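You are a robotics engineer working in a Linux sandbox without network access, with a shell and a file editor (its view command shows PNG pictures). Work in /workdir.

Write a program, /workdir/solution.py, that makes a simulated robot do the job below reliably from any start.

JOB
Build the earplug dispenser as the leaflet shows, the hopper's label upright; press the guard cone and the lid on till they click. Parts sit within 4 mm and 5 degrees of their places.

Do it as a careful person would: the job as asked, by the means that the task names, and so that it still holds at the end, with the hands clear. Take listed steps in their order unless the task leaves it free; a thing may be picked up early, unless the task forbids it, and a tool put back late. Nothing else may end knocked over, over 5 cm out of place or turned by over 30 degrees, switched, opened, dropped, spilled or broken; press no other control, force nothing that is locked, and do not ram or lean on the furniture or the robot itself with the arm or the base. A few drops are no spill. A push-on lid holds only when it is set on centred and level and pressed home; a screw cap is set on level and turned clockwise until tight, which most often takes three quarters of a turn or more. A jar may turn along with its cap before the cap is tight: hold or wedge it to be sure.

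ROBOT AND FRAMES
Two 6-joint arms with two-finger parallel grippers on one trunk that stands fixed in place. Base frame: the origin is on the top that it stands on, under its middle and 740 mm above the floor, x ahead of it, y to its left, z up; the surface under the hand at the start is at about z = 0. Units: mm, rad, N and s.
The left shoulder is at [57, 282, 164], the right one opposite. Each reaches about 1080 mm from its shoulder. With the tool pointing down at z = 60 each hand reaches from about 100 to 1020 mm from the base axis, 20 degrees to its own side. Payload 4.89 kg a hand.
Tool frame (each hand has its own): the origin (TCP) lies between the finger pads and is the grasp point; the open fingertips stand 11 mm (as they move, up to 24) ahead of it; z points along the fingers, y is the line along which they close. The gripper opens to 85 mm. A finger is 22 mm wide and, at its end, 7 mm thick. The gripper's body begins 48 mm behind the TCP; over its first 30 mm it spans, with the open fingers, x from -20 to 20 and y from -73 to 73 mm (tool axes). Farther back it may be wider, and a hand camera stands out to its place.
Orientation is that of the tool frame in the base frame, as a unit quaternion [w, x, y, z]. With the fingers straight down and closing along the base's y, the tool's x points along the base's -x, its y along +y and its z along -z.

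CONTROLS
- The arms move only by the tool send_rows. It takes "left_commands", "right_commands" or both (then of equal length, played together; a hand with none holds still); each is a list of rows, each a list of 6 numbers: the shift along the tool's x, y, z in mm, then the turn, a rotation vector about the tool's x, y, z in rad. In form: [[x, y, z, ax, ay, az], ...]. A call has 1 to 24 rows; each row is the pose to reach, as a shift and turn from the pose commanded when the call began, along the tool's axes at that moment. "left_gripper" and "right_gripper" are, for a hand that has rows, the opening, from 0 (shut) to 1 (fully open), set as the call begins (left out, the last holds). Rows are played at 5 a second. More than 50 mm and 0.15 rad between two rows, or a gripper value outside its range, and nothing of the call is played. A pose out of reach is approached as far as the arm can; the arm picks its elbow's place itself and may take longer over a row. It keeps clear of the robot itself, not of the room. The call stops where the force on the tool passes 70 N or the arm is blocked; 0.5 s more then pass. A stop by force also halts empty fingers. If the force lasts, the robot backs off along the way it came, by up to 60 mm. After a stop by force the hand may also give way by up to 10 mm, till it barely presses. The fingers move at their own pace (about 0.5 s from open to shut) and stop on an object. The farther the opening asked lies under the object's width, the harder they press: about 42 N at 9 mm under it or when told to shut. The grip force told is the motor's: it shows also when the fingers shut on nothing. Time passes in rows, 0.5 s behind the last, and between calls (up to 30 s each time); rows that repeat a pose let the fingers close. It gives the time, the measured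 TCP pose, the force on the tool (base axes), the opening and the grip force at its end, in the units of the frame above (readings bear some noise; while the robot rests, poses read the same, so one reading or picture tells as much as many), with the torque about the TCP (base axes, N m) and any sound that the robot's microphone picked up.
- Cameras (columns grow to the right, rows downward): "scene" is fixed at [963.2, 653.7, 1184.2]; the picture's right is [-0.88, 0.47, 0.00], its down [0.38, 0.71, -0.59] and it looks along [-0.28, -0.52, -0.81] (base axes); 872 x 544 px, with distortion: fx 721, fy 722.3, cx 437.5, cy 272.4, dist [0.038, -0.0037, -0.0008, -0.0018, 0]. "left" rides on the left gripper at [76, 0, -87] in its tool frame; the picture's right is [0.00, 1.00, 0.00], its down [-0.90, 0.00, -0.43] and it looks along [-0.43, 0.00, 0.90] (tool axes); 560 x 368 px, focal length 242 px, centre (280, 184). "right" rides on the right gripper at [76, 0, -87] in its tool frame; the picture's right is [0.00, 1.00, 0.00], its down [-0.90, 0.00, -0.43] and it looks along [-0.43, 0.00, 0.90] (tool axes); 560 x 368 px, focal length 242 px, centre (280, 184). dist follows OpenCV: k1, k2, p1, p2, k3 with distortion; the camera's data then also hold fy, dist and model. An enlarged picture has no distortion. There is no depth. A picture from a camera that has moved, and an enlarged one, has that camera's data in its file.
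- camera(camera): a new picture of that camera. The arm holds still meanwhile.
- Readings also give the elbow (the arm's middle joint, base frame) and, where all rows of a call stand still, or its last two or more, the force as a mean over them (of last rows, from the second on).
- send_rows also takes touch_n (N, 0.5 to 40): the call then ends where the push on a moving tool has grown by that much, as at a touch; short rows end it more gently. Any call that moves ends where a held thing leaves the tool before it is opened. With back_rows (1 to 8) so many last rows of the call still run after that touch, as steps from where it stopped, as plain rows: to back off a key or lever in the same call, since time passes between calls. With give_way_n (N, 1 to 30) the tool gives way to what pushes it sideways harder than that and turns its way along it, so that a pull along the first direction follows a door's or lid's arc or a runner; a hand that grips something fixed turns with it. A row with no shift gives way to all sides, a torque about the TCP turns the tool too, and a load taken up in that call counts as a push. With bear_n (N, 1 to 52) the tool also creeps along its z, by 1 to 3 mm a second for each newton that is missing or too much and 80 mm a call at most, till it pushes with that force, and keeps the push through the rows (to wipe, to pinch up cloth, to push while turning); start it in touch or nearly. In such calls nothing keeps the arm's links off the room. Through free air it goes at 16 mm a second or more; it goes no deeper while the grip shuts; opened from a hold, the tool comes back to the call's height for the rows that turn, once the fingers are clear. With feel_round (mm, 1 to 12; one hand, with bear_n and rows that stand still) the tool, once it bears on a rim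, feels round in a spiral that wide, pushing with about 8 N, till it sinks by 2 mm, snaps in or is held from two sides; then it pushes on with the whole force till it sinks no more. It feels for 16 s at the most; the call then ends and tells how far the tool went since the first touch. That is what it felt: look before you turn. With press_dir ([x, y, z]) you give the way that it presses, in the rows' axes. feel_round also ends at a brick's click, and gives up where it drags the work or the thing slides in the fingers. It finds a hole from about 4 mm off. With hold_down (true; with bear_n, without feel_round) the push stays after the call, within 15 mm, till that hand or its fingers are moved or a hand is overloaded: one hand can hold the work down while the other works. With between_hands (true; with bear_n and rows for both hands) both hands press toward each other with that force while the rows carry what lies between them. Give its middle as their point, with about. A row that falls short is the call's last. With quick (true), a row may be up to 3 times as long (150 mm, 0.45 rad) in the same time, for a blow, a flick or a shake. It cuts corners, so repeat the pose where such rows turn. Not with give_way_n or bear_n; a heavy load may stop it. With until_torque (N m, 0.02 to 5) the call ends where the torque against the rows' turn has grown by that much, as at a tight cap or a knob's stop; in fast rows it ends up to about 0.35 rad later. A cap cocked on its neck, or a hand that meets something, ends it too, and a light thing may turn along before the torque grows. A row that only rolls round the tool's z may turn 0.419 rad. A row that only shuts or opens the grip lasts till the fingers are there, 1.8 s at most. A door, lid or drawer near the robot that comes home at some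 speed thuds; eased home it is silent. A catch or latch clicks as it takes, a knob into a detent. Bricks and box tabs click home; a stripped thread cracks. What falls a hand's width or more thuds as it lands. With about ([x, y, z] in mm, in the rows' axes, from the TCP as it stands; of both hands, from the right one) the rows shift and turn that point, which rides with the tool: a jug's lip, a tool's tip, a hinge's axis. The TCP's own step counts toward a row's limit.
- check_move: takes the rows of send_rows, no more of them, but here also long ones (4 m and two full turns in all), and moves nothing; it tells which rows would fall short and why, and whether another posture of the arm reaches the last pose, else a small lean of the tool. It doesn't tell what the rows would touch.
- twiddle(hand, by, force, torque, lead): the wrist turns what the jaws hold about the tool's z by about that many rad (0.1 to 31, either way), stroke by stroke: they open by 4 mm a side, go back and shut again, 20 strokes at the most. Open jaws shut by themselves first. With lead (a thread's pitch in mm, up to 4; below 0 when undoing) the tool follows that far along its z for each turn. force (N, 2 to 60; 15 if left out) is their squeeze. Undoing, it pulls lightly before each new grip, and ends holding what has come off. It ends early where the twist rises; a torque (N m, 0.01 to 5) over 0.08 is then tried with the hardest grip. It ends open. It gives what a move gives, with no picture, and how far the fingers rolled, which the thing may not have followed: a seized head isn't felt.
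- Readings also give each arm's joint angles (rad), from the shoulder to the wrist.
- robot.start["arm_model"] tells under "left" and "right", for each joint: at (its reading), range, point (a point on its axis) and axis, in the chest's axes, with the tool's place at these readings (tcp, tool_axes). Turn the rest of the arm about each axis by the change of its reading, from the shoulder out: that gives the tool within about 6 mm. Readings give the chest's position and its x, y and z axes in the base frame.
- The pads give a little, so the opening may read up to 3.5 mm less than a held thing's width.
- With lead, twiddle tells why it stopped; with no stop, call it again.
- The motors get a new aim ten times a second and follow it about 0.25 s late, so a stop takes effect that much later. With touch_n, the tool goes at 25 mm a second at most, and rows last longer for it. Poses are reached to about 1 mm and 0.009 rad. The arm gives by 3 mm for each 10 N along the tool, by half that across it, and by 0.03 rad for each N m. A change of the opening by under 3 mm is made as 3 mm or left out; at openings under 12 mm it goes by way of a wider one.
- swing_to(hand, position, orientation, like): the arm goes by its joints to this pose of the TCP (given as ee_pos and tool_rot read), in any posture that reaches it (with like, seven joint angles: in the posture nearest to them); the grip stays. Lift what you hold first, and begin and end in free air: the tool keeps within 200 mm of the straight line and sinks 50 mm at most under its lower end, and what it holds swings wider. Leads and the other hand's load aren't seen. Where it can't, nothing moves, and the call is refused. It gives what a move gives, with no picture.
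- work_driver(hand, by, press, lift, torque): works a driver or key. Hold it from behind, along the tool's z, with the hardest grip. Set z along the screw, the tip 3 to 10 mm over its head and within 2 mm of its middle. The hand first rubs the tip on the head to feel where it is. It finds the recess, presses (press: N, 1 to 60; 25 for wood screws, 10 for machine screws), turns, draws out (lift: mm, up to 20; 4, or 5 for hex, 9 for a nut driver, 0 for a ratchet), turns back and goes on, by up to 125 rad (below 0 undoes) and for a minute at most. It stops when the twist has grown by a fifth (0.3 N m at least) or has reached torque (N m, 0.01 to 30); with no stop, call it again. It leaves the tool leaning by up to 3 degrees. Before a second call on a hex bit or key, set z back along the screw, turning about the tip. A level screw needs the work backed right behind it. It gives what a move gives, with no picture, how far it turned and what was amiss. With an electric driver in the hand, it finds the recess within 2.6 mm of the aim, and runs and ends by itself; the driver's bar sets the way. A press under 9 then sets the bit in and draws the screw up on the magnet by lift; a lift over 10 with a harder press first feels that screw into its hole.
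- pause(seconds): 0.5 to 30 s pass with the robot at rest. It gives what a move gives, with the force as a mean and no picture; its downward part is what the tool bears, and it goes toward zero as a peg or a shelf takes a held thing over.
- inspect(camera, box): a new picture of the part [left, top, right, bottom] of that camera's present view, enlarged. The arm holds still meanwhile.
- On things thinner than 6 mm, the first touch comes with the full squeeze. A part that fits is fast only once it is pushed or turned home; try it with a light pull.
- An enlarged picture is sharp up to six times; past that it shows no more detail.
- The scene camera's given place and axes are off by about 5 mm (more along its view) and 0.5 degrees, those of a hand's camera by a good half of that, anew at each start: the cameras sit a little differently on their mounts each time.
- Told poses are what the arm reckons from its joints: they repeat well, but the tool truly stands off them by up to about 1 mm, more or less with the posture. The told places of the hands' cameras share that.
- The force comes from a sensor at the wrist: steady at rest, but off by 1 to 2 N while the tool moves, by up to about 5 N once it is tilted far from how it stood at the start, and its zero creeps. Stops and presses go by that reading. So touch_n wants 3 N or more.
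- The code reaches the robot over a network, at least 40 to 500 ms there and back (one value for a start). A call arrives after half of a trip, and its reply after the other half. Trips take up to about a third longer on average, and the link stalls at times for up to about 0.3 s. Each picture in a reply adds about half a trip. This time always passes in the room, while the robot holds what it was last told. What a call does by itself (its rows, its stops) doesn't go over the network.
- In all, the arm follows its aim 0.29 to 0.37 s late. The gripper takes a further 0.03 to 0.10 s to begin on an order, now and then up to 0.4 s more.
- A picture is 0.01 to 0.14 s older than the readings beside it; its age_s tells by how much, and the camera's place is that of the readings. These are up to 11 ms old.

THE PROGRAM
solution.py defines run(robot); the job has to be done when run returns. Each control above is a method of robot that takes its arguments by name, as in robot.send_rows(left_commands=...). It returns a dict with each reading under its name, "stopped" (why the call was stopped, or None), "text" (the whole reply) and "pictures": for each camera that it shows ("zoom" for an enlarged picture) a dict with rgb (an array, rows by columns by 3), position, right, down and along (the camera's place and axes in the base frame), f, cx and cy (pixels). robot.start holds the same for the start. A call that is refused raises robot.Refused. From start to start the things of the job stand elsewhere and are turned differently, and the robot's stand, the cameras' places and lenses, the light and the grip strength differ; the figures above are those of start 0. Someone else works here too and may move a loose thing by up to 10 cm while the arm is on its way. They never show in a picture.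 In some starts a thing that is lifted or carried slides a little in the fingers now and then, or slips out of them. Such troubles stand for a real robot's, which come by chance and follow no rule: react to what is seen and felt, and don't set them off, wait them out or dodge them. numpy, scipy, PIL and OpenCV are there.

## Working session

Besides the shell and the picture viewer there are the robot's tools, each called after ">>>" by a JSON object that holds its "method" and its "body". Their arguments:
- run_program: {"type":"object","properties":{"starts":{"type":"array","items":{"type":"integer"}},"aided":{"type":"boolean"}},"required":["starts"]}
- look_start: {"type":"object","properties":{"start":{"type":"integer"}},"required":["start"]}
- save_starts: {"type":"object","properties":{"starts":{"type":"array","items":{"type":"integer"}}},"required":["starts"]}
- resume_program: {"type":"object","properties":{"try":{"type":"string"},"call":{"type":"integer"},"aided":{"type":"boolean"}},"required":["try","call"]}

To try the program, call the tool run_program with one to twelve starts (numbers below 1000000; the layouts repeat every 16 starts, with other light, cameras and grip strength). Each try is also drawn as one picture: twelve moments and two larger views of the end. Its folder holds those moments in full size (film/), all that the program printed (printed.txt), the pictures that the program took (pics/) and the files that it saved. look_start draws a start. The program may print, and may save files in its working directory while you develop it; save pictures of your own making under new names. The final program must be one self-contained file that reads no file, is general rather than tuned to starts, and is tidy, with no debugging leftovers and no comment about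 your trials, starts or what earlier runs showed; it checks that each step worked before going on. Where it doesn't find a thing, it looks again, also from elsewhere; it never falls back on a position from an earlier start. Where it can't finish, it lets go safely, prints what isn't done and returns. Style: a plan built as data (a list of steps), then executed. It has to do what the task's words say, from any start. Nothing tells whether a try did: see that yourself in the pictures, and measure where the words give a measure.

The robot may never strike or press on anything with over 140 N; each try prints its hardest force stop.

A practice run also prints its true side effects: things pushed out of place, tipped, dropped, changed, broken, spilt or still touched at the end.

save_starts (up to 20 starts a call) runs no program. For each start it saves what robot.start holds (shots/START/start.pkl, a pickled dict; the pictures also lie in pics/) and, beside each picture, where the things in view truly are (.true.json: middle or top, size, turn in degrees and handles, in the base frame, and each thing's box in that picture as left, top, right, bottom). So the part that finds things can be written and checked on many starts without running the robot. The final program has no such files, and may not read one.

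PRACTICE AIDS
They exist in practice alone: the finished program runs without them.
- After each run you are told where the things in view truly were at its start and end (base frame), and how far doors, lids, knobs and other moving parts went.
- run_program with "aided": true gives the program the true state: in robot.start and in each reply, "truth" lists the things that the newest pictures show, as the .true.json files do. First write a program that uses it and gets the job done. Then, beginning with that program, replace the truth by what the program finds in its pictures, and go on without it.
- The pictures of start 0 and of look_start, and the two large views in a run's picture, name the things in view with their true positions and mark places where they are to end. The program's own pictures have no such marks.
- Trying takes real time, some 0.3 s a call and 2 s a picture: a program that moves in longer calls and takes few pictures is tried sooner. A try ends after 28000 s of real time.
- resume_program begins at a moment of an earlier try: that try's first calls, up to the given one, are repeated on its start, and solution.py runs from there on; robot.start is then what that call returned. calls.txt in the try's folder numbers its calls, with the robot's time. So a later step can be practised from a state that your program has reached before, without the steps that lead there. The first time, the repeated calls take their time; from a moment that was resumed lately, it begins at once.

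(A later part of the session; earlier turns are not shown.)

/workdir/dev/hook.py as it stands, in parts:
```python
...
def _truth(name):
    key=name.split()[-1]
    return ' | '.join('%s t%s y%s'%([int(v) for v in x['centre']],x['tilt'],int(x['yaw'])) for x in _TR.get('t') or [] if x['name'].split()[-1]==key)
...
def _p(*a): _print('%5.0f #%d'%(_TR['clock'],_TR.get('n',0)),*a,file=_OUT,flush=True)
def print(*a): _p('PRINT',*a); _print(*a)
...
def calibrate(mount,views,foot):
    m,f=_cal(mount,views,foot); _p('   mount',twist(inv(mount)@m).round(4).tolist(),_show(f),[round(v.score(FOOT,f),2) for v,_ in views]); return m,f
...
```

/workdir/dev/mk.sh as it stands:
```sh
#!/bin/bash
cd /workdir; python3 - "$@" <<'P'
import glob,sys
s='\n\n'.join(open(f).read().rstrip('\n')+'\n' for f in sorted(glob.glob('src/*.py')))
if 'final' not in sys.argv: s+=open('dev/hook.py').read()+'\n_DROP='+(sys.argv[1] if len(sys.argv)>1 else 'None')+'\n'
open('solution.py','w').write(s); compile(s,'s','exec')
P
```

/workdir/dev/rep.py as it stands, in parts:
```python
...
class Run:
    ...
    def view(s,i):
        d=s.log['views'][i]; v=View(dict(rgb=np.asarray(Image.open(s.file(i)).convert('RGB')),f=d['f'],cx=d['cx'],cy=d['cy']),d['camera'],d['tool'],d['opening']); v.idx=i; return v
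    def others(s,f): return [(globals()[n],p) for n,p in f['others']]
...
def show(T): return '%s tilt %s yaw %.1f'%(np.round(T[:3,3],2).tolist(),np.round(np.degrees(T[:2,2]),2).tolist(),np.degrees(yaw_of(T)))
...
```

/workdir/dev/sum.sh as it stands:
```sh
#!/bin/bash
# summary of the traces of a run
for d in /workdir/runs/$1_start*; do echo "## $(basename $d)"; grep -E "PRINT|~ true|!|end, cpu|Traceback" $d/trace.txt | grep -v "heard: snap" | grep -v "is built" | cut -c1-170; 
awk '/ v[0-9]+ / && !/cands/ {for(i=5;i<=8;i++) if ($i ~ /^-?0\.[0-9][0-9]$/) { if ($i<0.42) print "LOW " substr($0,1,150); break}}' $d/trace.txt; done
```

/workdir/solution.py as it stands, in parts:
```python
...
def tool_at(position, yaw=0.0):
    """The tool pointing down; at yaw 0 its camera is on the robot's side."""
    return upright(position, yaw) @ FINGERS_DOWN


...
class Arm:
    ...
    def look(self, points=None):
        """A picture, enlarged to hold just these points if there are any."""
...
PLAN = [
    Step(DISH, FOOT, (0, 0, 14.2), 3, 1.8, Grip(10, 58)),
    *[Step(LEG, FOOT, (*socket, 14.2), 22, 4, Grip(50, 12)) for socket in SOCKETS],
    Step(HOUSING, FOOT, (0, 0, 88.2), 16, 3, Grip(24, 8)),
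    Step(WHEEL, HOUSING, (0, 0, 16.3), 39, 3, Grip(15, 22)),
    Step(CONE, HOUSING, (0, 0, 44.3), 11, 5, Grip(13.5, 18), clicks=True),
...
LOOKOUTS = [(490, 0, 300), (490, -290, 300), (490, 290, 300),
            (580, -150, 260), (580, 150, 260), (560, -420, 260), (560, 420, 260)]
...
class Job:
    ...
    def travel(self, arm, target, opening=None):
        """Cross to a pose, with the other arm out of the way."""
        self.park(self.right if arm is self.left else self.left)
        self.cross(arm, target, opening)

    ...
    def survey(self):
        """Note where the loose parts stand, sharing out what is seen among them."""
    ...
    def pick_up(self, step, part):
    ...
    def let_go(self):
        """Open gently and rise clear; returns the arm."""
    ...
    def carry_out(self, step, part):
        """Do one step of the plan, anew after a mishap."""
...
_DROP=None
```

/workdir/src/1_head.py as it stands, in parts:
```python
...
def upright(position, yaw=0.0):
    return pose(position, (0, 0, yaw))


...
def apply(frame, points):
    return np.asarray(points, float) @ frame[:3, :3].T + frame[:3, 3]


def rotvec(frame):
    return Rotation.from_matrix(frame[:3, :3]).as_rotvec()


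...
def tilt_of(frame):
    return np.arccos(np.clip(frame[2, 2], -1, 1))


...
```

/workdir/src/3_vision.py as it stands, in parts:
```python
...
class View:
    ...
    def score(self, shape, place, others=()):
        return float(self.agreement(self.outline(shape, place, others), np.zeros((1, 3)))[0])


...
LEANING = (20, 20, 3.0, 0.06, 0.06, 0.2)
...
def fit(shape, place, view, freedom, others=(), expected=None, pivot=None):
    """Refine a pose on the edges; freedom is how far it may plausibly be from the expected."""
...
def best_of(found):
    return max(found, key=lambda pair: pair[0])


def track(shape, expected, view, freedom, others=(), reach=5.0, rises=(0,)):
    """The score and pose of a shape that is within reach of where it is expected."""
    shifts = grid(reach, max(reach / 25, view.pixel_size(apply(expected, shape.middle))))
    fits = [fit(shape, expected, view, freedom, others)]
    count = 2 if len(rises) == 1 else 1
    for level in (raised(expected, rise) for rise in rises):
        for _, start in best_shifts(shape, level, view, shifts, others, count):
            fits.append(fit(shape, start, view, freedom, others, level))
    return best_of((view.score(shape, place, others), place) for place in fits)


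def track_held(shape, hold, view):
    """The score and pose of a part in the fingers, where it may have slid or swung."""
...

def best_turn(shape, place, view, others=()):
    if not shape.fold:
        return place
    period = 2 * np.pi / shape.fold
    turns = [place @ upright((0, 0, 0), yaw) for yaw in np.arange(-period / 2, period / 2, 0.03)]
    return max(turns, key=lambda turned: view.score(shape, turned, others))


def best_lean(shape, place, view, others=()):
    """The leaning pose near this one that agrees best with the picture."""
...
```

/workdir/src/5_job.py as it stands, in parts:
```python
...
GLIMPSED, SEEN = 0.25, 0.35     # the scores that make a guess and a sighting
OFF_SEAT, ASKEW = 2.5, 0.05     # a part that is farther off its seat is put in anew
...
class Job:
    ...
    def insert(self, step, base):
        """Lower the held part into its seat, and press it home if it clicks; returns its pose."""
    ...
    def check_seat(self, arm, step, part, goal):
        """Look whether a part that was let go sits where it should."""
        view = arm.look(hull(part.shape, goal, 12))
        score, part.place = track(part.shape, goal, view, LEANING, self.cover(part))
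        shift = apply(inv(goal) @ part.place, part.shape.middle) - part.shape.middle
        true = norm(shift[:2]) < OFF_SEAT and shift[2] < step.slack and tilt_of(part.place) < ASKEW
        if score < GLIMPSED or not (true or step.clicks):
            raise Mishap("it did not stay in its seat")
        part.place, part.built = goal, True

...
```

View /workdir/view/a.png

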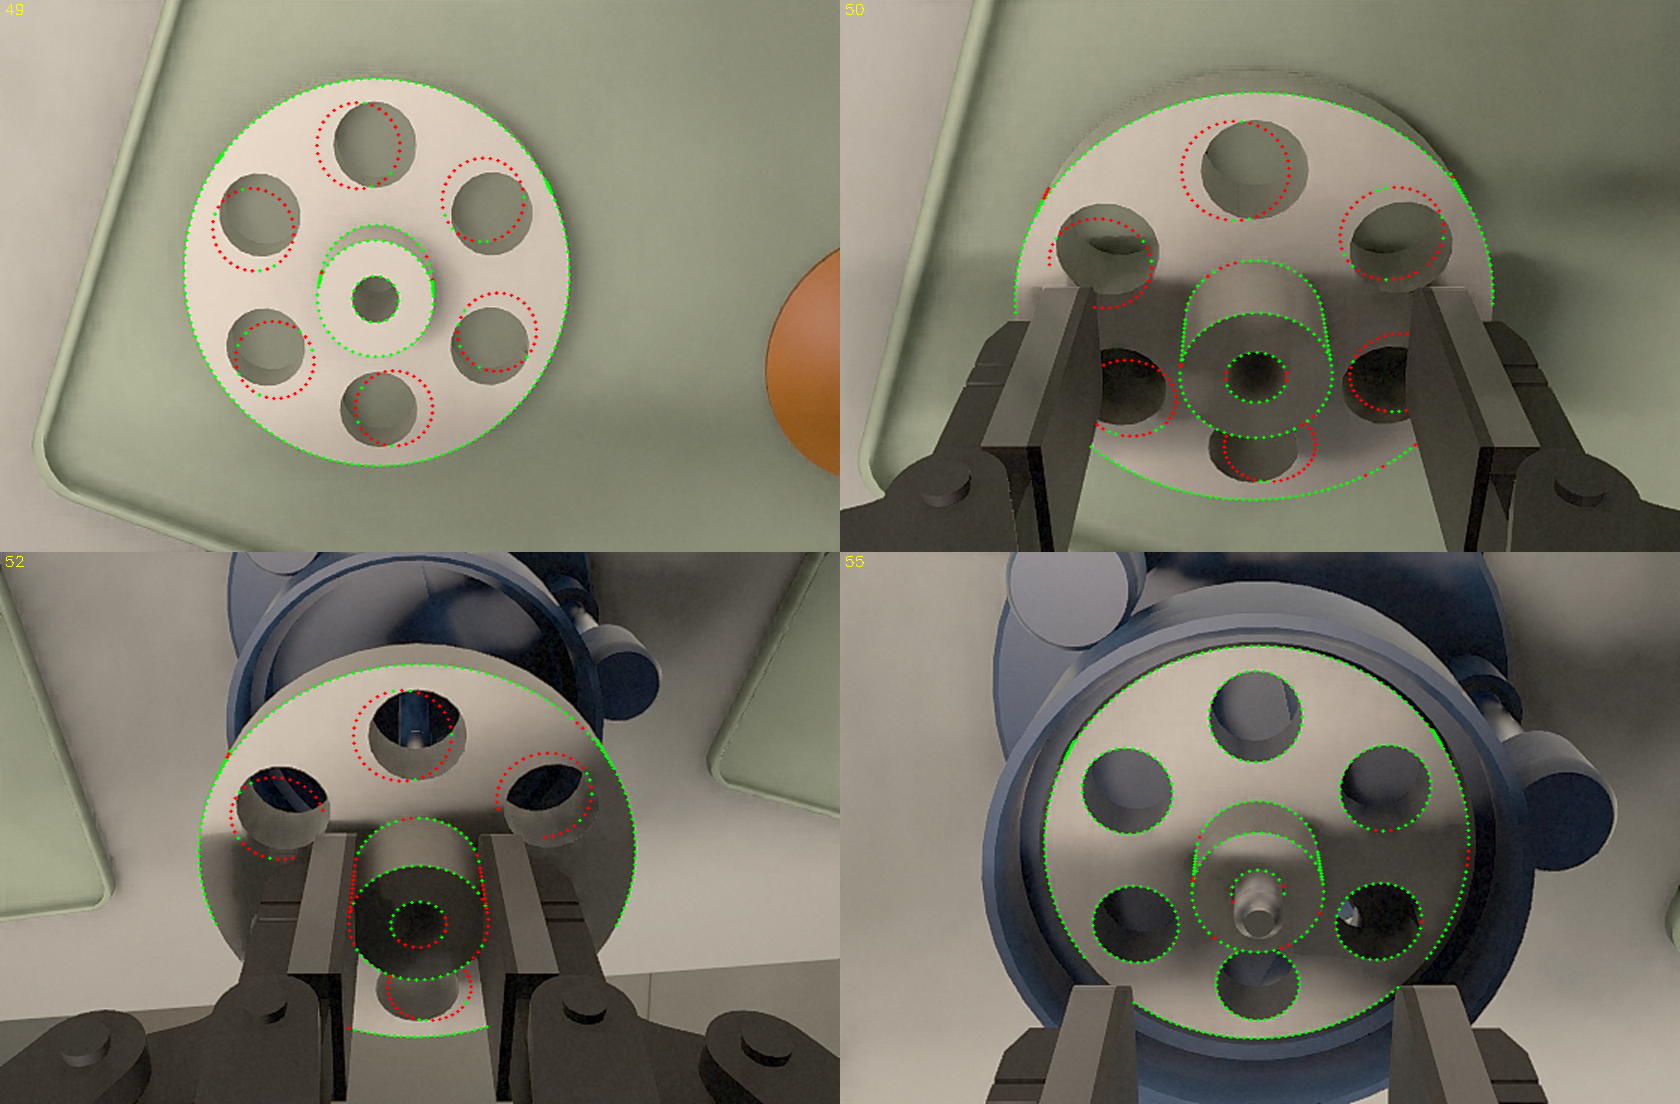

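```bash
cd /workdir && python3 - <<'E'
def sub(p,a,b):
    s=open(p).read(); assert s.count(a)==1,(p,a,s.count(a)); open(p,'w').write(s.replace(a,b))
J='src/5_job.py'; V='src/3_vision.py'
turn='''def best_turn(shape, place, view, others=()):
    if not shape.fold:
        return place
    period = 2 * np.pi / shape.fold
    turns = [place @ upright((0, 0, 0), yaw) for yaw in np.arange(-period / 2, period / 2, 0.03)]
    return max(turns, key=lambda turned: view.score(shape, turned, others))


'''
sub(V,turn,'')
sub(V,'def track(shape, expected',turn.replace('''    if not shape.fold:
''','''    """The pose, turned about its axis, that agrees best with the picture."""
    if not shape.fold:
''')+'def track(shape, expected')
sub(V,'''    return best_of((view.score(shape, place, others), place) for place in fits)


def track_held''','''    score, place = best_of((view.score(shape, place, others), place) for place in fits)
    turned = best_turn(shape, place, view, others)
    if view.score(shape, turned, others) > score:
        place = fit(shape, turned, view, freedom, others)
    return view.score(shape, place, others), place


def track_held''')
sub(J,'''        shift = apply(inv(goal) @ part.place, part.shape.middle) - part.shape.middle
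        true = norm(shift[:2]) < OFF_SEAT and shift[2] < step.slack and tilt_of(part.place) < ASKEW
        if score < GLIMPSED or not (true or step.clicks):
''','''        error = inv(goal) @ part.place
        shift = apply(error, part.shape.middle) - part.shape.middle
        angle = norm(rotvec(error)) if part.shape.fold else tilt_of(error)
        seated = norm(shift[:2]) < OFF_SEAT and shift[2] < step.slack and angle < ASKEW
        if score < GLIMPSED or not (seated or step.clicks):
''')
E
cat > dev/t6.py <<'E'
import sys,time; sys.path.insert(0,'/workdir/dev')
from rep import *
r=Run('19:67')
for f in r.fits:
    if f['view'] in (49,50,53,55) and 'hold' not in f:
        v=r.view(f['view']); t=time.time(); s,p=track(globals()[f['shape']],f['place'],v,LEANING,r.others(f),10); print(f['view'],f['shape'],'%.2f'%s,show(p),'%.1fs'%(time.time()-t))
E
python3 dev/t6.py; dev/mk.sh
```

```text
49 WHEEL 0.91 [572.45, 100.11, 4.05] tilt [0.15, -0.0] yaw -0.1 0.6s
50 WHEEL 0.78 [572.83, 99.98, 4.14] tilt [0.2, 0.01] yaw -0.0 0.6s
53 HOUSING 0.68 [532.74, -94.55, 87.74] tilt [0.34, -0.06] yaw 0.4 1.3s
55 WHEEL 0.82 [532.94, -94.71, 104.21] tilt [0.14, 0.13] yaw -3.3 0.5s
```

>>> {"method": "run_program", "body": {"starts": [76,77,78,79,80,81,82,83,84,85,86,87]}}

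```text
start 76: the program ran to its end; ended at 596 s after 223 calls; force stops 0; side effects: none; picture: runs/020_start76/film.png
truly, at the start (base frame, mm): dispenser foot middle [505.0, 12.0, 18.0], turned -147.0 degrees; dispenser leg middle [620.0, -315.0, 49.0], turned 92.0 degrees; dispenser leg middle [618.0, -255.0, 49.0], turned 92.0 degrees; dispenser leg middle [616.0, -195.0, 49.0], turned 92.0 degrees; catch dish middle [530.0, -181.0, 16.0], turned 92.0 degrees; wheel housing middle [464.0, -286.0, 32.0], turned 92.0 degrees; metering wheel middle [596.0, 247.0, 18.0], turned 95.0 degrees; clear hopper middle [498.0, 355.0, 52.0], turned 104.0 degrees; guard cone middle [600.0, 353.0, 18.0], turned 101.0 degrees; hopper lid middle [477.0, 236.0, 21.0], turned 95.0 degrees; hopper tray middle [522.0, 296.0, 6.0], turned 95.0 degrees; leg tray middle [533.0, -243.0, 12.0], turned 92.0 degrees; leaflet middle [230.0, -71.0, 133.0], turned 82.0 degrees
truly, at the end (base frame, mm): dispenser foot middle [505.0, 12.0, 18.0], turned -147.0 degrees; dispenser leg middle [530.0, 62.0, 59.0], turned 126.0 degrees; dispenser leg middle [535.0, -35.0, 59.0], turned 95.0 degrees; dispenser leg middle [449.0, 9.0, 59.0], turned 126.0 degrees; catch dish middle [505.0, 12.0, 26.0], turned 85.0 degrees; wheel housing middle [495.0, 12.0, 116.0], turned 93.0 degrees; metering wheel middle [506.0, 12.0, 118.0], turned 93.0 degrees; clear hopper middle [505.0, 12.0, 166.0], turned 107.0 degrees; guard cone middle [505.0, 12.0, 146.0], turned 84.0 degrees; hopper lid middle [505.0, 12.0, 223.0], turned 98.0 degrees; hopper tray middle [522.0, 296.0, 6.0], turned 95.0 degrees; leg tray middle [533.0, -243.0, 12.0], turned 92.0 degrees; leaflet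 middle [231.0, -70.0, 133.0], turned 82.0 degrees
The dispenser is built.

start 77: the program ran to its end; ended at 564 s after 222 calls; force stops 0; side effects: none; picture: runs/020_start77/film.png
truly, at the start (base frame, mm): dispenser foot middle [523.0, -95.0, 18.0], turned -108.0 degrees; dispenser leg middle [613.0, -416.0, 49.0], turned 86.0 degrees; dispenser leg middle [617.0, -356.0, 49.0], turned 86.0 degrees; dispenser leg middle [622.0, -296.0, 49.0], turned 86.0 degrees; catch dish middle [538.0, -273.0, 16.0], turned 86.0 degrees; wheel housing middle [460.0, -369.0, 32.0], turned 86.0 degrees; metering wheel middle [590.0, 140.0, 18.0], turned 99.0 degrees; clear hopper middle [491.0, 254.0, 52.0], turned -172.0 degrees; guard cone middle [574.0, 249.0, 18.0], turned 99.0 degrees; hopper lid middle [472.0, 121.0, 21.0], turned 99.0 degrees; leg tray middle [534.0, -335.0, 12.0], turned 86.0 degrees; hopper tray middle [513.0, 184.0, 6.0], turned 99.0 degrees; leaflet middle [199.0, -21.0, 133.0], turned 79.0 degrees
truly, at the end (base frame, mm): dispenser foot middle [523.0, -95.0, 18.0], turned -108.0 degrees; dispenser leg middle [482.0, -132.0, 59.0], turned 88.0 degrees; dispenser leg middle [511.0, -40.0, 59.0], turned 58.0 degrees; dispenser leg middle [576.0, -112.0, 59.0], turned 87.0 degrees; catch dish middle [523.0, -94.0, 26.0], turned 68.0 degrees; wheel housing middle [515.0, -101.0, 116.0], turned 132.0 degrees; metering wheel middle [523.0, -94.0, 118.0], turned 72.0 degrees; clear hopper middle [523.0, -94.0, 166.0], turned -169.0 degrees; guard cone middle [523.0, -94.0, 146.0], turned 141.0 degrees; hopper lid middle [523.0, -94.0, 223.0], turned 101.0 degrees; leg tray middle [534.0, -335.0, 12.0], turned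 86.0 degrees; hopper tray middle [513.0, 184.0, 6.0], turned 99.0 degrees; leaflet middle [216.0, -20.0, 133.0], turned 83.0 degrees
The dispenser is built.

start 78: the program ran to its end; ended at 588 s after 223 calls; force stops 0; side effects: none; picture: runs/020_start78/film.png
truly, at the start (base frame, mm): dispenser foot middle [513.0, -45.0, 18.0], turned -147.0 degrees; dispenser leg middle [651.0, -380.0, 49.0], turned 90.0 degrees; dispenser leg middle [652.0, -320.0, 49.0], turned 90.0 degrees; dispenser leg middle [652.0, -260.0, 49.0], turned 90.0 degrees; catch dish middle [567.0, -243.0, 16.0], turned 90.0 degrees; wheel housing middle [496.0, -344.0, 32.0], turned 90.0 degrees; metering wheel middle [593.0, 181.0, 18.0], turned 89.0 degrees; clear hopper middle [477.0, 310.0, 52.0], turned -92.0 degrees; guard cone middle [595.0, 291.0, 18.0], turned 89.0 degrees; hopper lid middle [473.0, 183.0, 21.0], turned 89.0 degrees; leg tray middle [567.0, -305.0, 12.0], turned 90.0 degrees; hopper tray middle [524.0, 238.0, 6.0], turned 89.0 degrees; leaflet middle [237.0, -30.0, 133.0], turned 97.0 degrees
truly, at the end (base frame, mm): dispenser foot middle [513.0, -45.0, 18.0], turned -147.0 degrees; dispenser leg middle [543.0, -91.0, 59.0], turned 92.0 degrees; dispenser leg middle [456.0, -47.0, 59.0], turned 62.0 degrees; dispenser leg middle [538.0, 5.0, 59.0], turned 62.0 degrees; catch dish middle [513.0, -45.0, 26.0], turned 92.0 degrees; wheel housing middle [502.0, -45.0, 116.0], turned 93.0 degrees; metering wheel middle [513.0, -44.0, 118.0], turned 93.0 degrees; clear hopper middle [513.0, -44.0, 166.0], turned -89.0 degrees; guard cone middle [512.0, -44.0, 146.0], turned 91.0 degrees; hopper lid middle [513.0, -44.0,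 223.0], turned 92.0 degrees; hopper tray middle [524.0, 238.0, 6.0], turned 89.0 degrees; leg tray middle [567.0, -305.0, 12.0], turned 90.0 degrees; leaflet middle [237.0, -30.0, 133.0], turned 97.0 degrees
The dispenser is built.

start 79: the program ran to its end; ended at 600 s after 221 calls; force stops 0; side effects: none; picture: runs/020_start79/film.png
truly, at the start (base frame, mm): dispenser foot middle [630.0, -6.0, 18.0], turned -61.0 degrees; dispenser leg middle [614.0, -331.0, 49.0], turned 105.0 degrees; dispenser leg middle [598.0, -273.0, 49.0], turned 105.0 degrees; dispenser leg middle [583.0, -215.0, 49.0], turned 105.0 degrees; catch dish middle [496.0, -220.0, 16.0], turned 105.0 degrees; wheel housing middle [455.0, -337.0, 32.0], turned 105.0 degrees; metering wheel middle [615.0, 256.0, 18.0], turned 104.0 degrees; clear hopper middle [469.0, 341.0, 52.0], turned 140.0 degrees; guard cone middle [561.0, 390.0, 18.0], turned 99.0 degrees; hopper lid middle [499.0, 225.0, 21.0], turned 104.0 degrees; leg tray middle [512.0, -280.0, 12.0], turned 105.0 degrees; hopper tray middle [533.0, 292.0, 6.0], turned 104.0 degrees; leaflet middle [204.0, -33.0, 133.0], turned 84.0 degrees
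truly, at the end (base frame, mm): dispenser foot middle [630.0, -6.0, 18.0], turned -61.0 degrees; dispenser leg middle [582.0, 23.0, 59.0], turned 125.0 degrees; dispenser leg middle [628.0, -62.0, 59.0], turned 126.0 degrees; dispenser leg middle [679.0, 21.0, 59.0], turned 103.0 degrees; catch dish middle [630.0, -6.0, 26.0], turned 113.0 degrees; wheel housing middle [621.0, -1.0, 116.0], turned 59.0 degrees; metering wheel middle [630.0, -6.0, 118.0], turned 119.0 degrees; clear hopper middle [630.0, -6.0, 166.0], turned 138.0 degrees; guard cone middle [630.0, -6.0, 146.0], turned 98.0 degrees; hopper lid middle [630.0, -6.0, 223.0], turned 102.0 degrees; leg tray middle [512.0, -280.0, 12.0], turned 105.0 degrees; hopper tray middle [533.0, 292.0, 6.0], turned 104.0 degrees; leaflet middle [209.0, -32.0, 133.0], turned 85.0 degrees
The dispenser is built.

start 80: the program ran to its end; ended at 491 s after 224 calls; force stops 0; side effects: none; picture: runs/020_start80/film.png
truly, at the start (base frame, mm): dispenser foot middle [502.0, -23.0, 18.0], turned -25.0 degrees; dispenser leg middle [567.0, -385.0, 49.0], turned 95.0 degrees; dispenser leg middle [562.0, -325.0, 49.0], turned 95.0 degrees; dispenser leg middle [556.0, -266.0, 49.0], turned 95.0 degrees; catch dish middle [470.0, -257.0, 16.0], turned 95.0 degrees; wheel housing middle [409.0, -365.0, 32.0], turned 95.0 degrees; metering wheel middle [545.0, 206.0, 18.0], turned 87.0 degrees; clear hopper middle [441.0, 334.0, 52.0], turned -44.0 degrees; guard cone middle [551.0, 315.0, 18.0], turned 87.0 degrees; hopper lid middle [426.0, 211.0, 21.0], turned 87.0 degrees; leg tray middle [476.0, -318.0, 12.0], turned 95.0 degrees; hopper tray middle [478.0, 264.0, 6.0], turned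 87.0 degrees; leaflet middle [189.0, -82.0, 133.0], turned 87.0 degrees
truly, at the end (base frame, mm): dispenser foot middle [502.0, -23.0, 18.0], turned -25.0 degrees; dispenser leg middle [446.0, -28.0, 59.0], turned 130.0 degrees; dispenser leg middle [534.0, -69.0, 59.0], turned 101.0 degrees; dispenser leg middle [526.0, 27.0, 59.0], turned 120.0 degrees; catch dish middle [503.0, -23.0, 26.0], turned 90.0 degrees; wheel housing middle [492.0, -24.0, 116.0], turned 94.0 degrees; metering wheel middle [502.0, -23.0, 118.0], turned 95.0 degrees; clear hopper middle [502.0, -23.0, 166.0], turned -40.0 degrees; guard cone middle [502.0, -23.0, 146.0], turned 91.0 degrees; hopper lid middle [502.0, -23.0, 223.0], turned 82.0 degrees; leg tray middle [476.0, -318.0, 12.0], turned 95.0 degrees; hopper tray middle [478.0, 264.0, 6.0], turned 87.0 degrees; leaflet middle [207.0, -90.0, 133.0], turned 92.0 degrees
The dispenser is built.

start 81: the program ran to its end; ended at 500 s after 223 calls; force stops 0; side effects: none; picture: runs/020_start81/film.png
truly, at the start (base frame, mm): dispenser foot middle [628.0, -88.0, 18.0], turned 41.0 degrees; dispenser leg middle [597.0, -468.0, 49.0], turned 79.0 degrees; dispenser leg middle [608.0, -409.0, 49.0], turned 79.0 degrees; dispenser leg middle [619.0, -350.0, 49.0], turned 79.0 degrees; catch dish middle [539.0, -317.0, 16.0], turned 79.0 degrees; wheel housing middle [451.0, -404.0, 32.0], turned 79.0 degrees; metering wheel middle [621.0, 146.0, 18.0], turned 90.0 degrees; clear hopper middle [487.0, 254.0, 52.0], turned 90.0 degrees; guard cone middle [586.0, 256.0, 18.0], turned 63.0 degrees; hopper lid middle [501.0, 146.0, 21.0], turned 90.0 degrees; hopper tray middle [552.0, 202.0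, 6.0], turned 90.0 degrees; leg tray middle [527.0, -378.0, 12.0], turned 79.0 degrees; leaflet middle [216.0, -62.0, 133.0], turned 80.0 degrees
truly, at the end (base frame, mm): dispenser foot middle [628.0, -88.0, 18.0], turned 41.0 degrees; dispenser leg middle [592.0, -45.0, 59.0], turned 59.0 degrees; dispenser leg middle [609.0, -140.0, 59.0], turned 59.0 degrees; dispenser leg middle [683.0, -77.0, 59.0], turned 80.0 degrees; catch dish middle [628.0, -87.0, 26.0], turned 89.0 degrees; wheel housing middle [621.0, -80.0, 116.0], turned 41.0 degrees; metering wheel middle [628.0, -88.0, 118.0], turned 100.0 degrees; clear hopper middle [628.0, -88.0, 166.0], turned 90.0 degrees; guard cone middle [628.0, -88.0, 146.0], turned 83.0 degrees; hopper lid middle [628.0, -88.0, 223.0], turned 99.0 degrees; leg tray middle [527.0, -378.0, 12.0], turned 79.0 degrees; hopper tray middle [552.0, 202.0, 6.0], turned 90.0 degrees; leaflet middle [244.0, -76.0, 133.0], turned 88.0 degrees
The dispenser is built.

start 82: the program ran to its end; ended at 486 s after 222 calls; force stops 0; side effects: none; picture: runs/020_start82/film.png
truly, at the start (base frame, mm): dispenser foot middle [573.0, -3.0, 18.0], turned 70.0 degrees; dispenser leg middle [599.0, -386.0, 49.0], turned 97.0 degrees; dispenser leg middle [592.0, -326.0, 49.0], turned 97.0 degrees; dispenser leg middle [584.0, -267.0, 49.0], turned 97.0 degrees; catch dish middle [497.0, -261.0, 16.0], turned 97.0 degrees; wheel housing middle [441.0, -371.0, 32.0], turned 97.0 degrees; metering wheel middle [585.0, 188.0, 18.0], turned 80.0 degrees; clear hopper middle [499.0, 334.0, 52.0], turned 18.0 degrees; guard cone middle [604.0, 296.0, 18.0], turned 80.0 degrees; hopper lid middle [467.0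, 208.0, 21.0], turned 80.0 degrees; leg tray middle [505.0, -323.0, 12.0], turned 97.0 degrees; hopper tray middle [526.0, 255.0, 6.0], turned 80.0 degrees
truly, at the end (base frame, mm): dispenser foot middle [573.0, -3.0, 18.0], turned 70.0 degrees; dispenser leg middle [520.0, 16.0, 59.0], turned 127.0 degrees; dispenser leg middle [582.0, -59.0, 59.0], turned 98.0 degrees; dispenser leg middle [616.0, 32.0, 59.0], turned 118.0 degrees; catch dish middle [573.0, -3.0, 26.0], turned 56.0 degrees; wheel housing middle [563.0, 0.0, 116.0], turned 70.0 degrees; metering wheel middle [573.0, -4.0, 118.0], turned 70.0 degrees; clear hopper middle [573.0, -4.0, 166.0], turned 21.0 degrees; guard cone middle [573.0, -3.0, 146.0], turned 78.0 degrees; hopper lid middle [573.0, -4.0, 223.0], turned 79.0 degrees; leg tray middle [505.0, -323.0, 12.0], turned 97.0 degrees; hopper tray middle [526.0, 255.0, 6.0], turned 80.0 degrees; leaflet middle [222.0, -94.0, 133.0], turned 90.0 degrees
The dispenser is built.

start 83: the program ran to its end; ended at 578 s after 230 calls; force stops 0; side effects: none; picture: runs/020_start83/film.png
truly, at the start (base frame, mm): dispenser foot middle [534.0, -94.0, 18.0], turned -120.0 degrees; dispenser leg middle [613.0, -438.0, 49.0], turned 93.0 degrees; dispenser leg middle [609.0, -378.0, 49.0], turned 93.0 degrees; dispenser leg middle [606.0, -318.0, 49.0], turned 93.0 degrees; catch dish middle [521.0, -305.0, 16.0], turned 93.0 degrees; wheel housing middle [456.0, -411.0, 32.0], turned 93.0 degrees; metering wheel middle [576.0, 110.0, 18.0], turned 69.0 degrees; clear hopper middle [489.0, 259.0, 52.0], turned 69.0 degrees; guard cone middle [592.0, 209.0, 18.0], turned -106.0 degrees; hopper lid middle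 [464.0, 153.0, 21.0], turned 69.0 degrees; leg tray middle [524.0, -367.0, 12.0], turned 93.0 degrees; leaflet middle [195.0, -71.0, 133.0], turned 80.0 degrees; hopper tray middle [531.0, 187.0, 6.0], turned 69.0 degrees
truly, at the end (base frame, mm): dispenser foot middle [534.0, -94.0, 18.0], turned -120.0 degrees; dispenser leg middle [582.0, -121.0, 59.0], turned 94.0 degrees; dispenser leg middle [485.0, -122.0, 59.0], turned 63.0 degrees; dispenser leg middle [533.0, -38.0, 59.0], turned 63.0 degrees; catch dish middle [534.0, -94.0, 26.0], turned 53.0 degrees; wheel housing middle [525.0, -99.0, 116.0], turned 120.0 degrees; metering wheel middle [534.0, -94.0, 118.0], turned 60.0 degrees; clear hopper middle [533.0, -94.0, 166.0], turned 69.0 degrees; guard cone middle [534.0, -94.0, 146.0], turned -105.0 degrees; hopper lid middle [533.0, -94.0, 223.0], turned 69.0 degrees; leg tray middle [524.0, -367.0, 12.0], turned 93.0 degrees; hopper tray middle [531.0, 187.0, 6.0], turned 69.0 degrees; leaflet middle [230.0, -86.0, 133.0], turned 90.0 degrees
The dispenser is built.

start 84: the program ran to its end; ended at 522 s after 222 calls; force stops 0; side effects: none; picture: runs/020_start84/film.png
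truly, at the start (base frame, mm): dispenser foot middle [604.0, 29.0, 18.0], turned -144.0 degrees; dispenser leg middle [634.0, -335.0, 49.0], turned 106.0 degrees; dispenser leg middle [617.0, -277.0, 49.0], turned 106.0 degrees; dispenser leg middle [600.0, -220.0, 49.0], turned 106.0 degrees; catch dish middle [514.0, -227.0, 16.0], turned 106.0 degrees; wheel housing middle [475.0, -345.0, 32.0], turned 106.0 degrees; metering wheel middle [572.0, 222.0, 18.0], turned 80.0 degrees; clear hopper middle [474.0, 371.0, 52.0], turned 53.0 degrees; guard cone middle [591.0, 330.0, 18.0], turned 80.0 degrees; hopper lid middle [454.0, 242.0, 21.0], turned 80.0 degrees; hopper tray middle [513.0, 289.0, 6.0], turned 80.0 degrees; leg tray middle [531.0, -287.0, 12.0], turned 106.0 degrees; leaflet middle [206.0, 94.0, 133.0], turned 95.0 degrees
truly, at the end (base frame, mm): dispenser foot middle [604.0, 29.0, 18.0], turned -144.0 degrees; dispenser leg middle [548.0, 23.0, 59.0], turned 122.0 degrees; dispenser leg middle [636.0, -17.0, 59.0], turned 102.0 degrees; dispenser leg middle [627.0, 80.0, 59.0], turned 112.0 degrees; catch dish middle [604.0, 29.0, 26.0], turned 82.0 degrees; wheel housing middle [594.0, 28.0, 116.0], turned 96.0 degrees; metering wheel middle [604.0, 28.0, 118.0], turned 96.0 degrees; clear hopper middle [604.0, 28.0, 166.0], turned 48.0 degrees; guard cone middle [604.0, 29.0, 146.0], turned 76.0 degrees; hopper lid middle [604.0, 28.0, 223.0], turned 76.0 degrees; hopper tray middle [513.0, 289.0, 6.0], turned 80.0 degrees; leg tray middle [531.0, -287.0, 12.0], turned 106.0 degrees; leaflet middle [221.0, 99.0, 133.0], turned 91.0 degrees
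The dispenser is built.

start 85: the program ran to its end; ended at 486 s after 228 calls; force stops 0; side effects: none; picture: runs/020_start85/film.png
truly, at the start (base frame, mm): dispenser foot middle [505.0, -35.0, 18.0], turned -3.0 degrees; dispenser leg middle [604.0, -367.0, 49.0], turned 84.0 degrees; dispenser leg middle [610.0, -307.0, 49.0], turned 84.0 degrees; dispenser leg middle [616.0, -247.0, 49.0], turned 84.0 degrees; catch dish middle [533.0, -222.0, 16.0], turned 84.0 degrees; wheel housing middle [453.0, -317.0, 32.0], turned 84.0 degrees; metering wheel middle [575.0, 170.0, 18.0], turned 72.0 degrees; clear hopper middle [500.0, 331.0, 52.0], turned 158.0 degrees; guard cone middle [590.0, 282.0, 18.0], turned -102.0 degrees; hopper lid middle [461.0, 207.0, 21.0], turned 72.0 degrees; leg tray middle [527.0, -284.0, 12.0], turned 84.0 degrees; hopper tray middle [526.0, 244.0, 6.0], turned 72.0 degrees
truly, at the end (base frame, mm): dispenser foot middle [505.0, -35.0, 18.0], turned -3.0 degrees; dispenser leg middle [455.0, -60.0, 59.0], turned 81.0 degrees; dispenser leg middle [508.0, 21.0, 59.0], turned 51.0 degrees; dispenser leg middle [552.0, -66.0, 59.0], turned 81.0 degrees; catch dish middle [505.0, -35.0, 26.0], turned 111.0 degrees; wheel housing middle [496.0, -40.0, 116.0], turned 117.0 degrees; metering wheel middle [505.0, -35.0, 118.0], turned 57.0 degrees; clear hopper middle [505.0, -35.0, 166.0], turned 155.0 degrees; guard cone middle [505.0, -35.0, 146.0], turned -105.0 degrees; hopper lid middle [505.0, -35.0, 223.0], turned 66.0 degrees; leg tray middle [527.0, -284.0, 12.0], turned 84.0 degrees; hopper tray middle [526.0, 244.0, 6.0], turned 72.0 degrees; leaflet middle [219.0, 49.0, 133.0], turned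 91.0 degrees
The dispenser is built.

start 86: the program ran to its end; ended at 485 s after 223 calls; force stops 0; side effects: none; picture: runs/020_start86/film.png
truly, at the start (base frame, mm): dispenser foot middle [471.0, 70.0, 18.0], turned 80.0 degrees; dispenser leg middle [578.0, -292.0, 49.0], turned 84.0 degrees; dispenser leg middle [584.0, -233.0, 49.0], turned 84.0 degrees; dispenser leg middle [590.0, -173.0, 49.0], turned 84.0 degrees; catch dish middle [507.0, -148.0, 16.0], turned 84.0 degrees; wheel housing middle [427.0, -243.0, 32.0], turned 84.0 degrees; metering wheel middle [577.0, 286.0, 18.0], turned 98.0 degrees; clear hopper middle [429.0, 374.0, 52.0], turned 98.0 degrees; guard cone middle [520.0, 385.0, 18.0], turned -71.0 degrees; hopper lid middle [458.0, 269.0, 21.0], turned 98.0 degrees; hopper tray middle [500.0, 331.0, 6.0], turned 98.0 degrees; leg tray middle [501.0, -210.0, 12.0], turned 84.0 degrees; leaflet middle [189.0, 37.0, 133.0], turned 99.0 degrees
truly, at the end (base frame, mm): dispenser foot middle [471.0, 70.0, 18.0], turned 80.0 degrees; dispenser leg middle [507.0, 113.0, 59.0], turned 54.0 degrees; dispenser leg middle [416.0, 80.0, 59.0], turned 54.0 degrees; dispenser leg middle [490.0, 17.0, 59.0], turned 84.0 degrees; catch dish middle [472.0, 70.0, 26.0], turned 74.0 degrees; wheel housing middle [461.0, 72.0, 116.0], turned 80.0 degrees; metering wheel middle [472.0, 70.0, 118.0], turned 79.0 degrees; clear hopper middle [472.0, 70.0, 166.0], turned 97.0 degrees; guard cone middle [472.0, 70.0, 146.0], turned -42.0 degrees; hopper lid middle [472.0, 70.0, 223.0], turned 97.0 degrees; hopper tray middle [500.0, 331.0, 6.0], turned 98.0 degrees; leg tray middle [501.0, -210.0, 12.0], turned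 84.0 degrees; leaflet middle [217.0, 38.0, 133.0], turned 93.0 degrees
The dispenser is built.

start 87: the program ran to its end; ended at 508 s after 225 calls; force stops 0; side effects: none; picture: runs/020_start87/film.png
truly, at the start (base frame, mm): dispenser foot middle [523.0, -30.0, 18.0], turned 12.0 degrees; dispenser leg middle [594.0, -377.0, 49.0], turned 79.0 degrees; dispenser leg middle [605.0, -318.0, 49.0], turned 79.0 degrees; dispenser leg middle [617.0, -259.0, 49.0], turned 79.0 degrees; catch dish middle [536.0, -226.0, 16.0], turned 79.0 degrees; wheel housing middle [448.0, -313.0, 32.0], turned 79.0 degrees; metering wheel middle [588.0, 175.0, 18.0], turned 79.0 degrees; clear hopper middle [475.0, 305.0, 52.0], turned 79.0 degrees; guard cone middle [580.0, 284.0, 18.0], turned -14.0 degrees; hopper lid middle [470.0, 196.0, 21.0], turned 79.0 degrees; leg tray middle [525.0, -287.0, 12.0], turned 79.0 degrees; hopper tray middle [529.0, 242.0, 6.0], turned 79.0 degrees; leaflet middle [213.0, -100.0, 133.0], turned 80.0 degrees
truly, at the end (base frame, mm): dispenser foot middle [523.0, -30.0, 18.0], turned 12.0 degrees; dispenser leg middle [481.0, -67.0, 59.0], turned 60.0 degrees; dispenser leg middle [576.0, -47.0, 59.0], turned 80.0 degrees; dispenser leg middle [511.0, 25.0, 59.0], turned 59.0 degrees; catch dish middle [523.0, -29.0, 26.0], turned 60.0 degrees; wheel housing middle [515.0, -36.0, 116.0], turned 132.0 degrees; metering wheel middle [523.0, -30.0, 118.0], turned 71.0 degrees; clear hopper middle [522.0, -29.0, 166.0], turned 81.0 degrees; guard cone middle [523.0, -30.0, 146.0], turned -12.0 degrees; hopper lid middle [522.0, -29.0, 223.0], turned 81.0 degrees; leg tray middle [525.0, -287.0, 12.0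], turned 79.0 degrees; hopper tray middle [529.0, 242.0, 6.0], turned 79.0 degrees; leaflet middle [230.0, -108.0, 133.0], turned 85.0 degrees
The dispenser is built.
```

```bash
cd /workdir && mkdir -p dev/src_v2 && cp src/*.py dev/src_v2/ && dev/mk.sh final && cp solution.py dev/solution_v2.txt; dev/sum.sh 020 | grep -v "end, cpu\|^##" | grep -v "LOW.* leg 0.[34]" | head; grep -H "now leg" runs/*/trace.txt | cut -c1-200; python3 -c "import cv2; print(cv2.__version__, cv2.createLineSegmentDetector())"
cat >> dev/hook.py <<'E'

def _scatter(self):
    """dev: drop every leg somewhere on its way and take pictures"""
    self.survey(); self.calibrate(self.right); self.left.mount=self.left.mount
    self.carry_out(PLAN[0],self.parts[1])
    for step,part in zip(PLAN[1:4],self.parts[2:5]):
        try:
            self.pick_up(step,part); self.insert(step,self.foot); self.let_go(); part.built=True
        except Mishap as m:
            x,y=part.place[:2,3]
            self.travel(self.right,tool_at((max(x,420),y,240)),85); v=self.right.look(); _p('   scatter view',v.idx,_truth('leg'))
    for p in LOOKOUTS[:2]:
        self.travel(self.right,tool_at(p),85); v=self.right.look(); _p('   scatter view',v.idx,_truth('leg'))
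_build=Job.build
Job.build=lambda self: (_scatter if _DROP and _DROP.get('scatter') else _build)(self)
E
dev/mk.sh "dict(shapes=['leg'],calls=[1,2,3,3,3,4,4,5],most=9,scatter=1)"
```

```text
  296 #103       ! send_rows the right upper arm leant on something, up to 12 N
  298 #104       ! send_rows the right upper arm leant on something, up to 12 N
  300 #105       ! send_rows the right upper arm leant on something, up to 12 N
  302 #106       ! send_rows the right upper arm leant on something, up to 10 N
LOW   439 #203    v65 lid 0.08 [452.1, 194.0, 3.1] t[-0.9, 0.7] y-0.0 moved 13.5    TRUE 
4.12.0 < cv2.LineSegmentDetector 0x7fdd31058c10>
```

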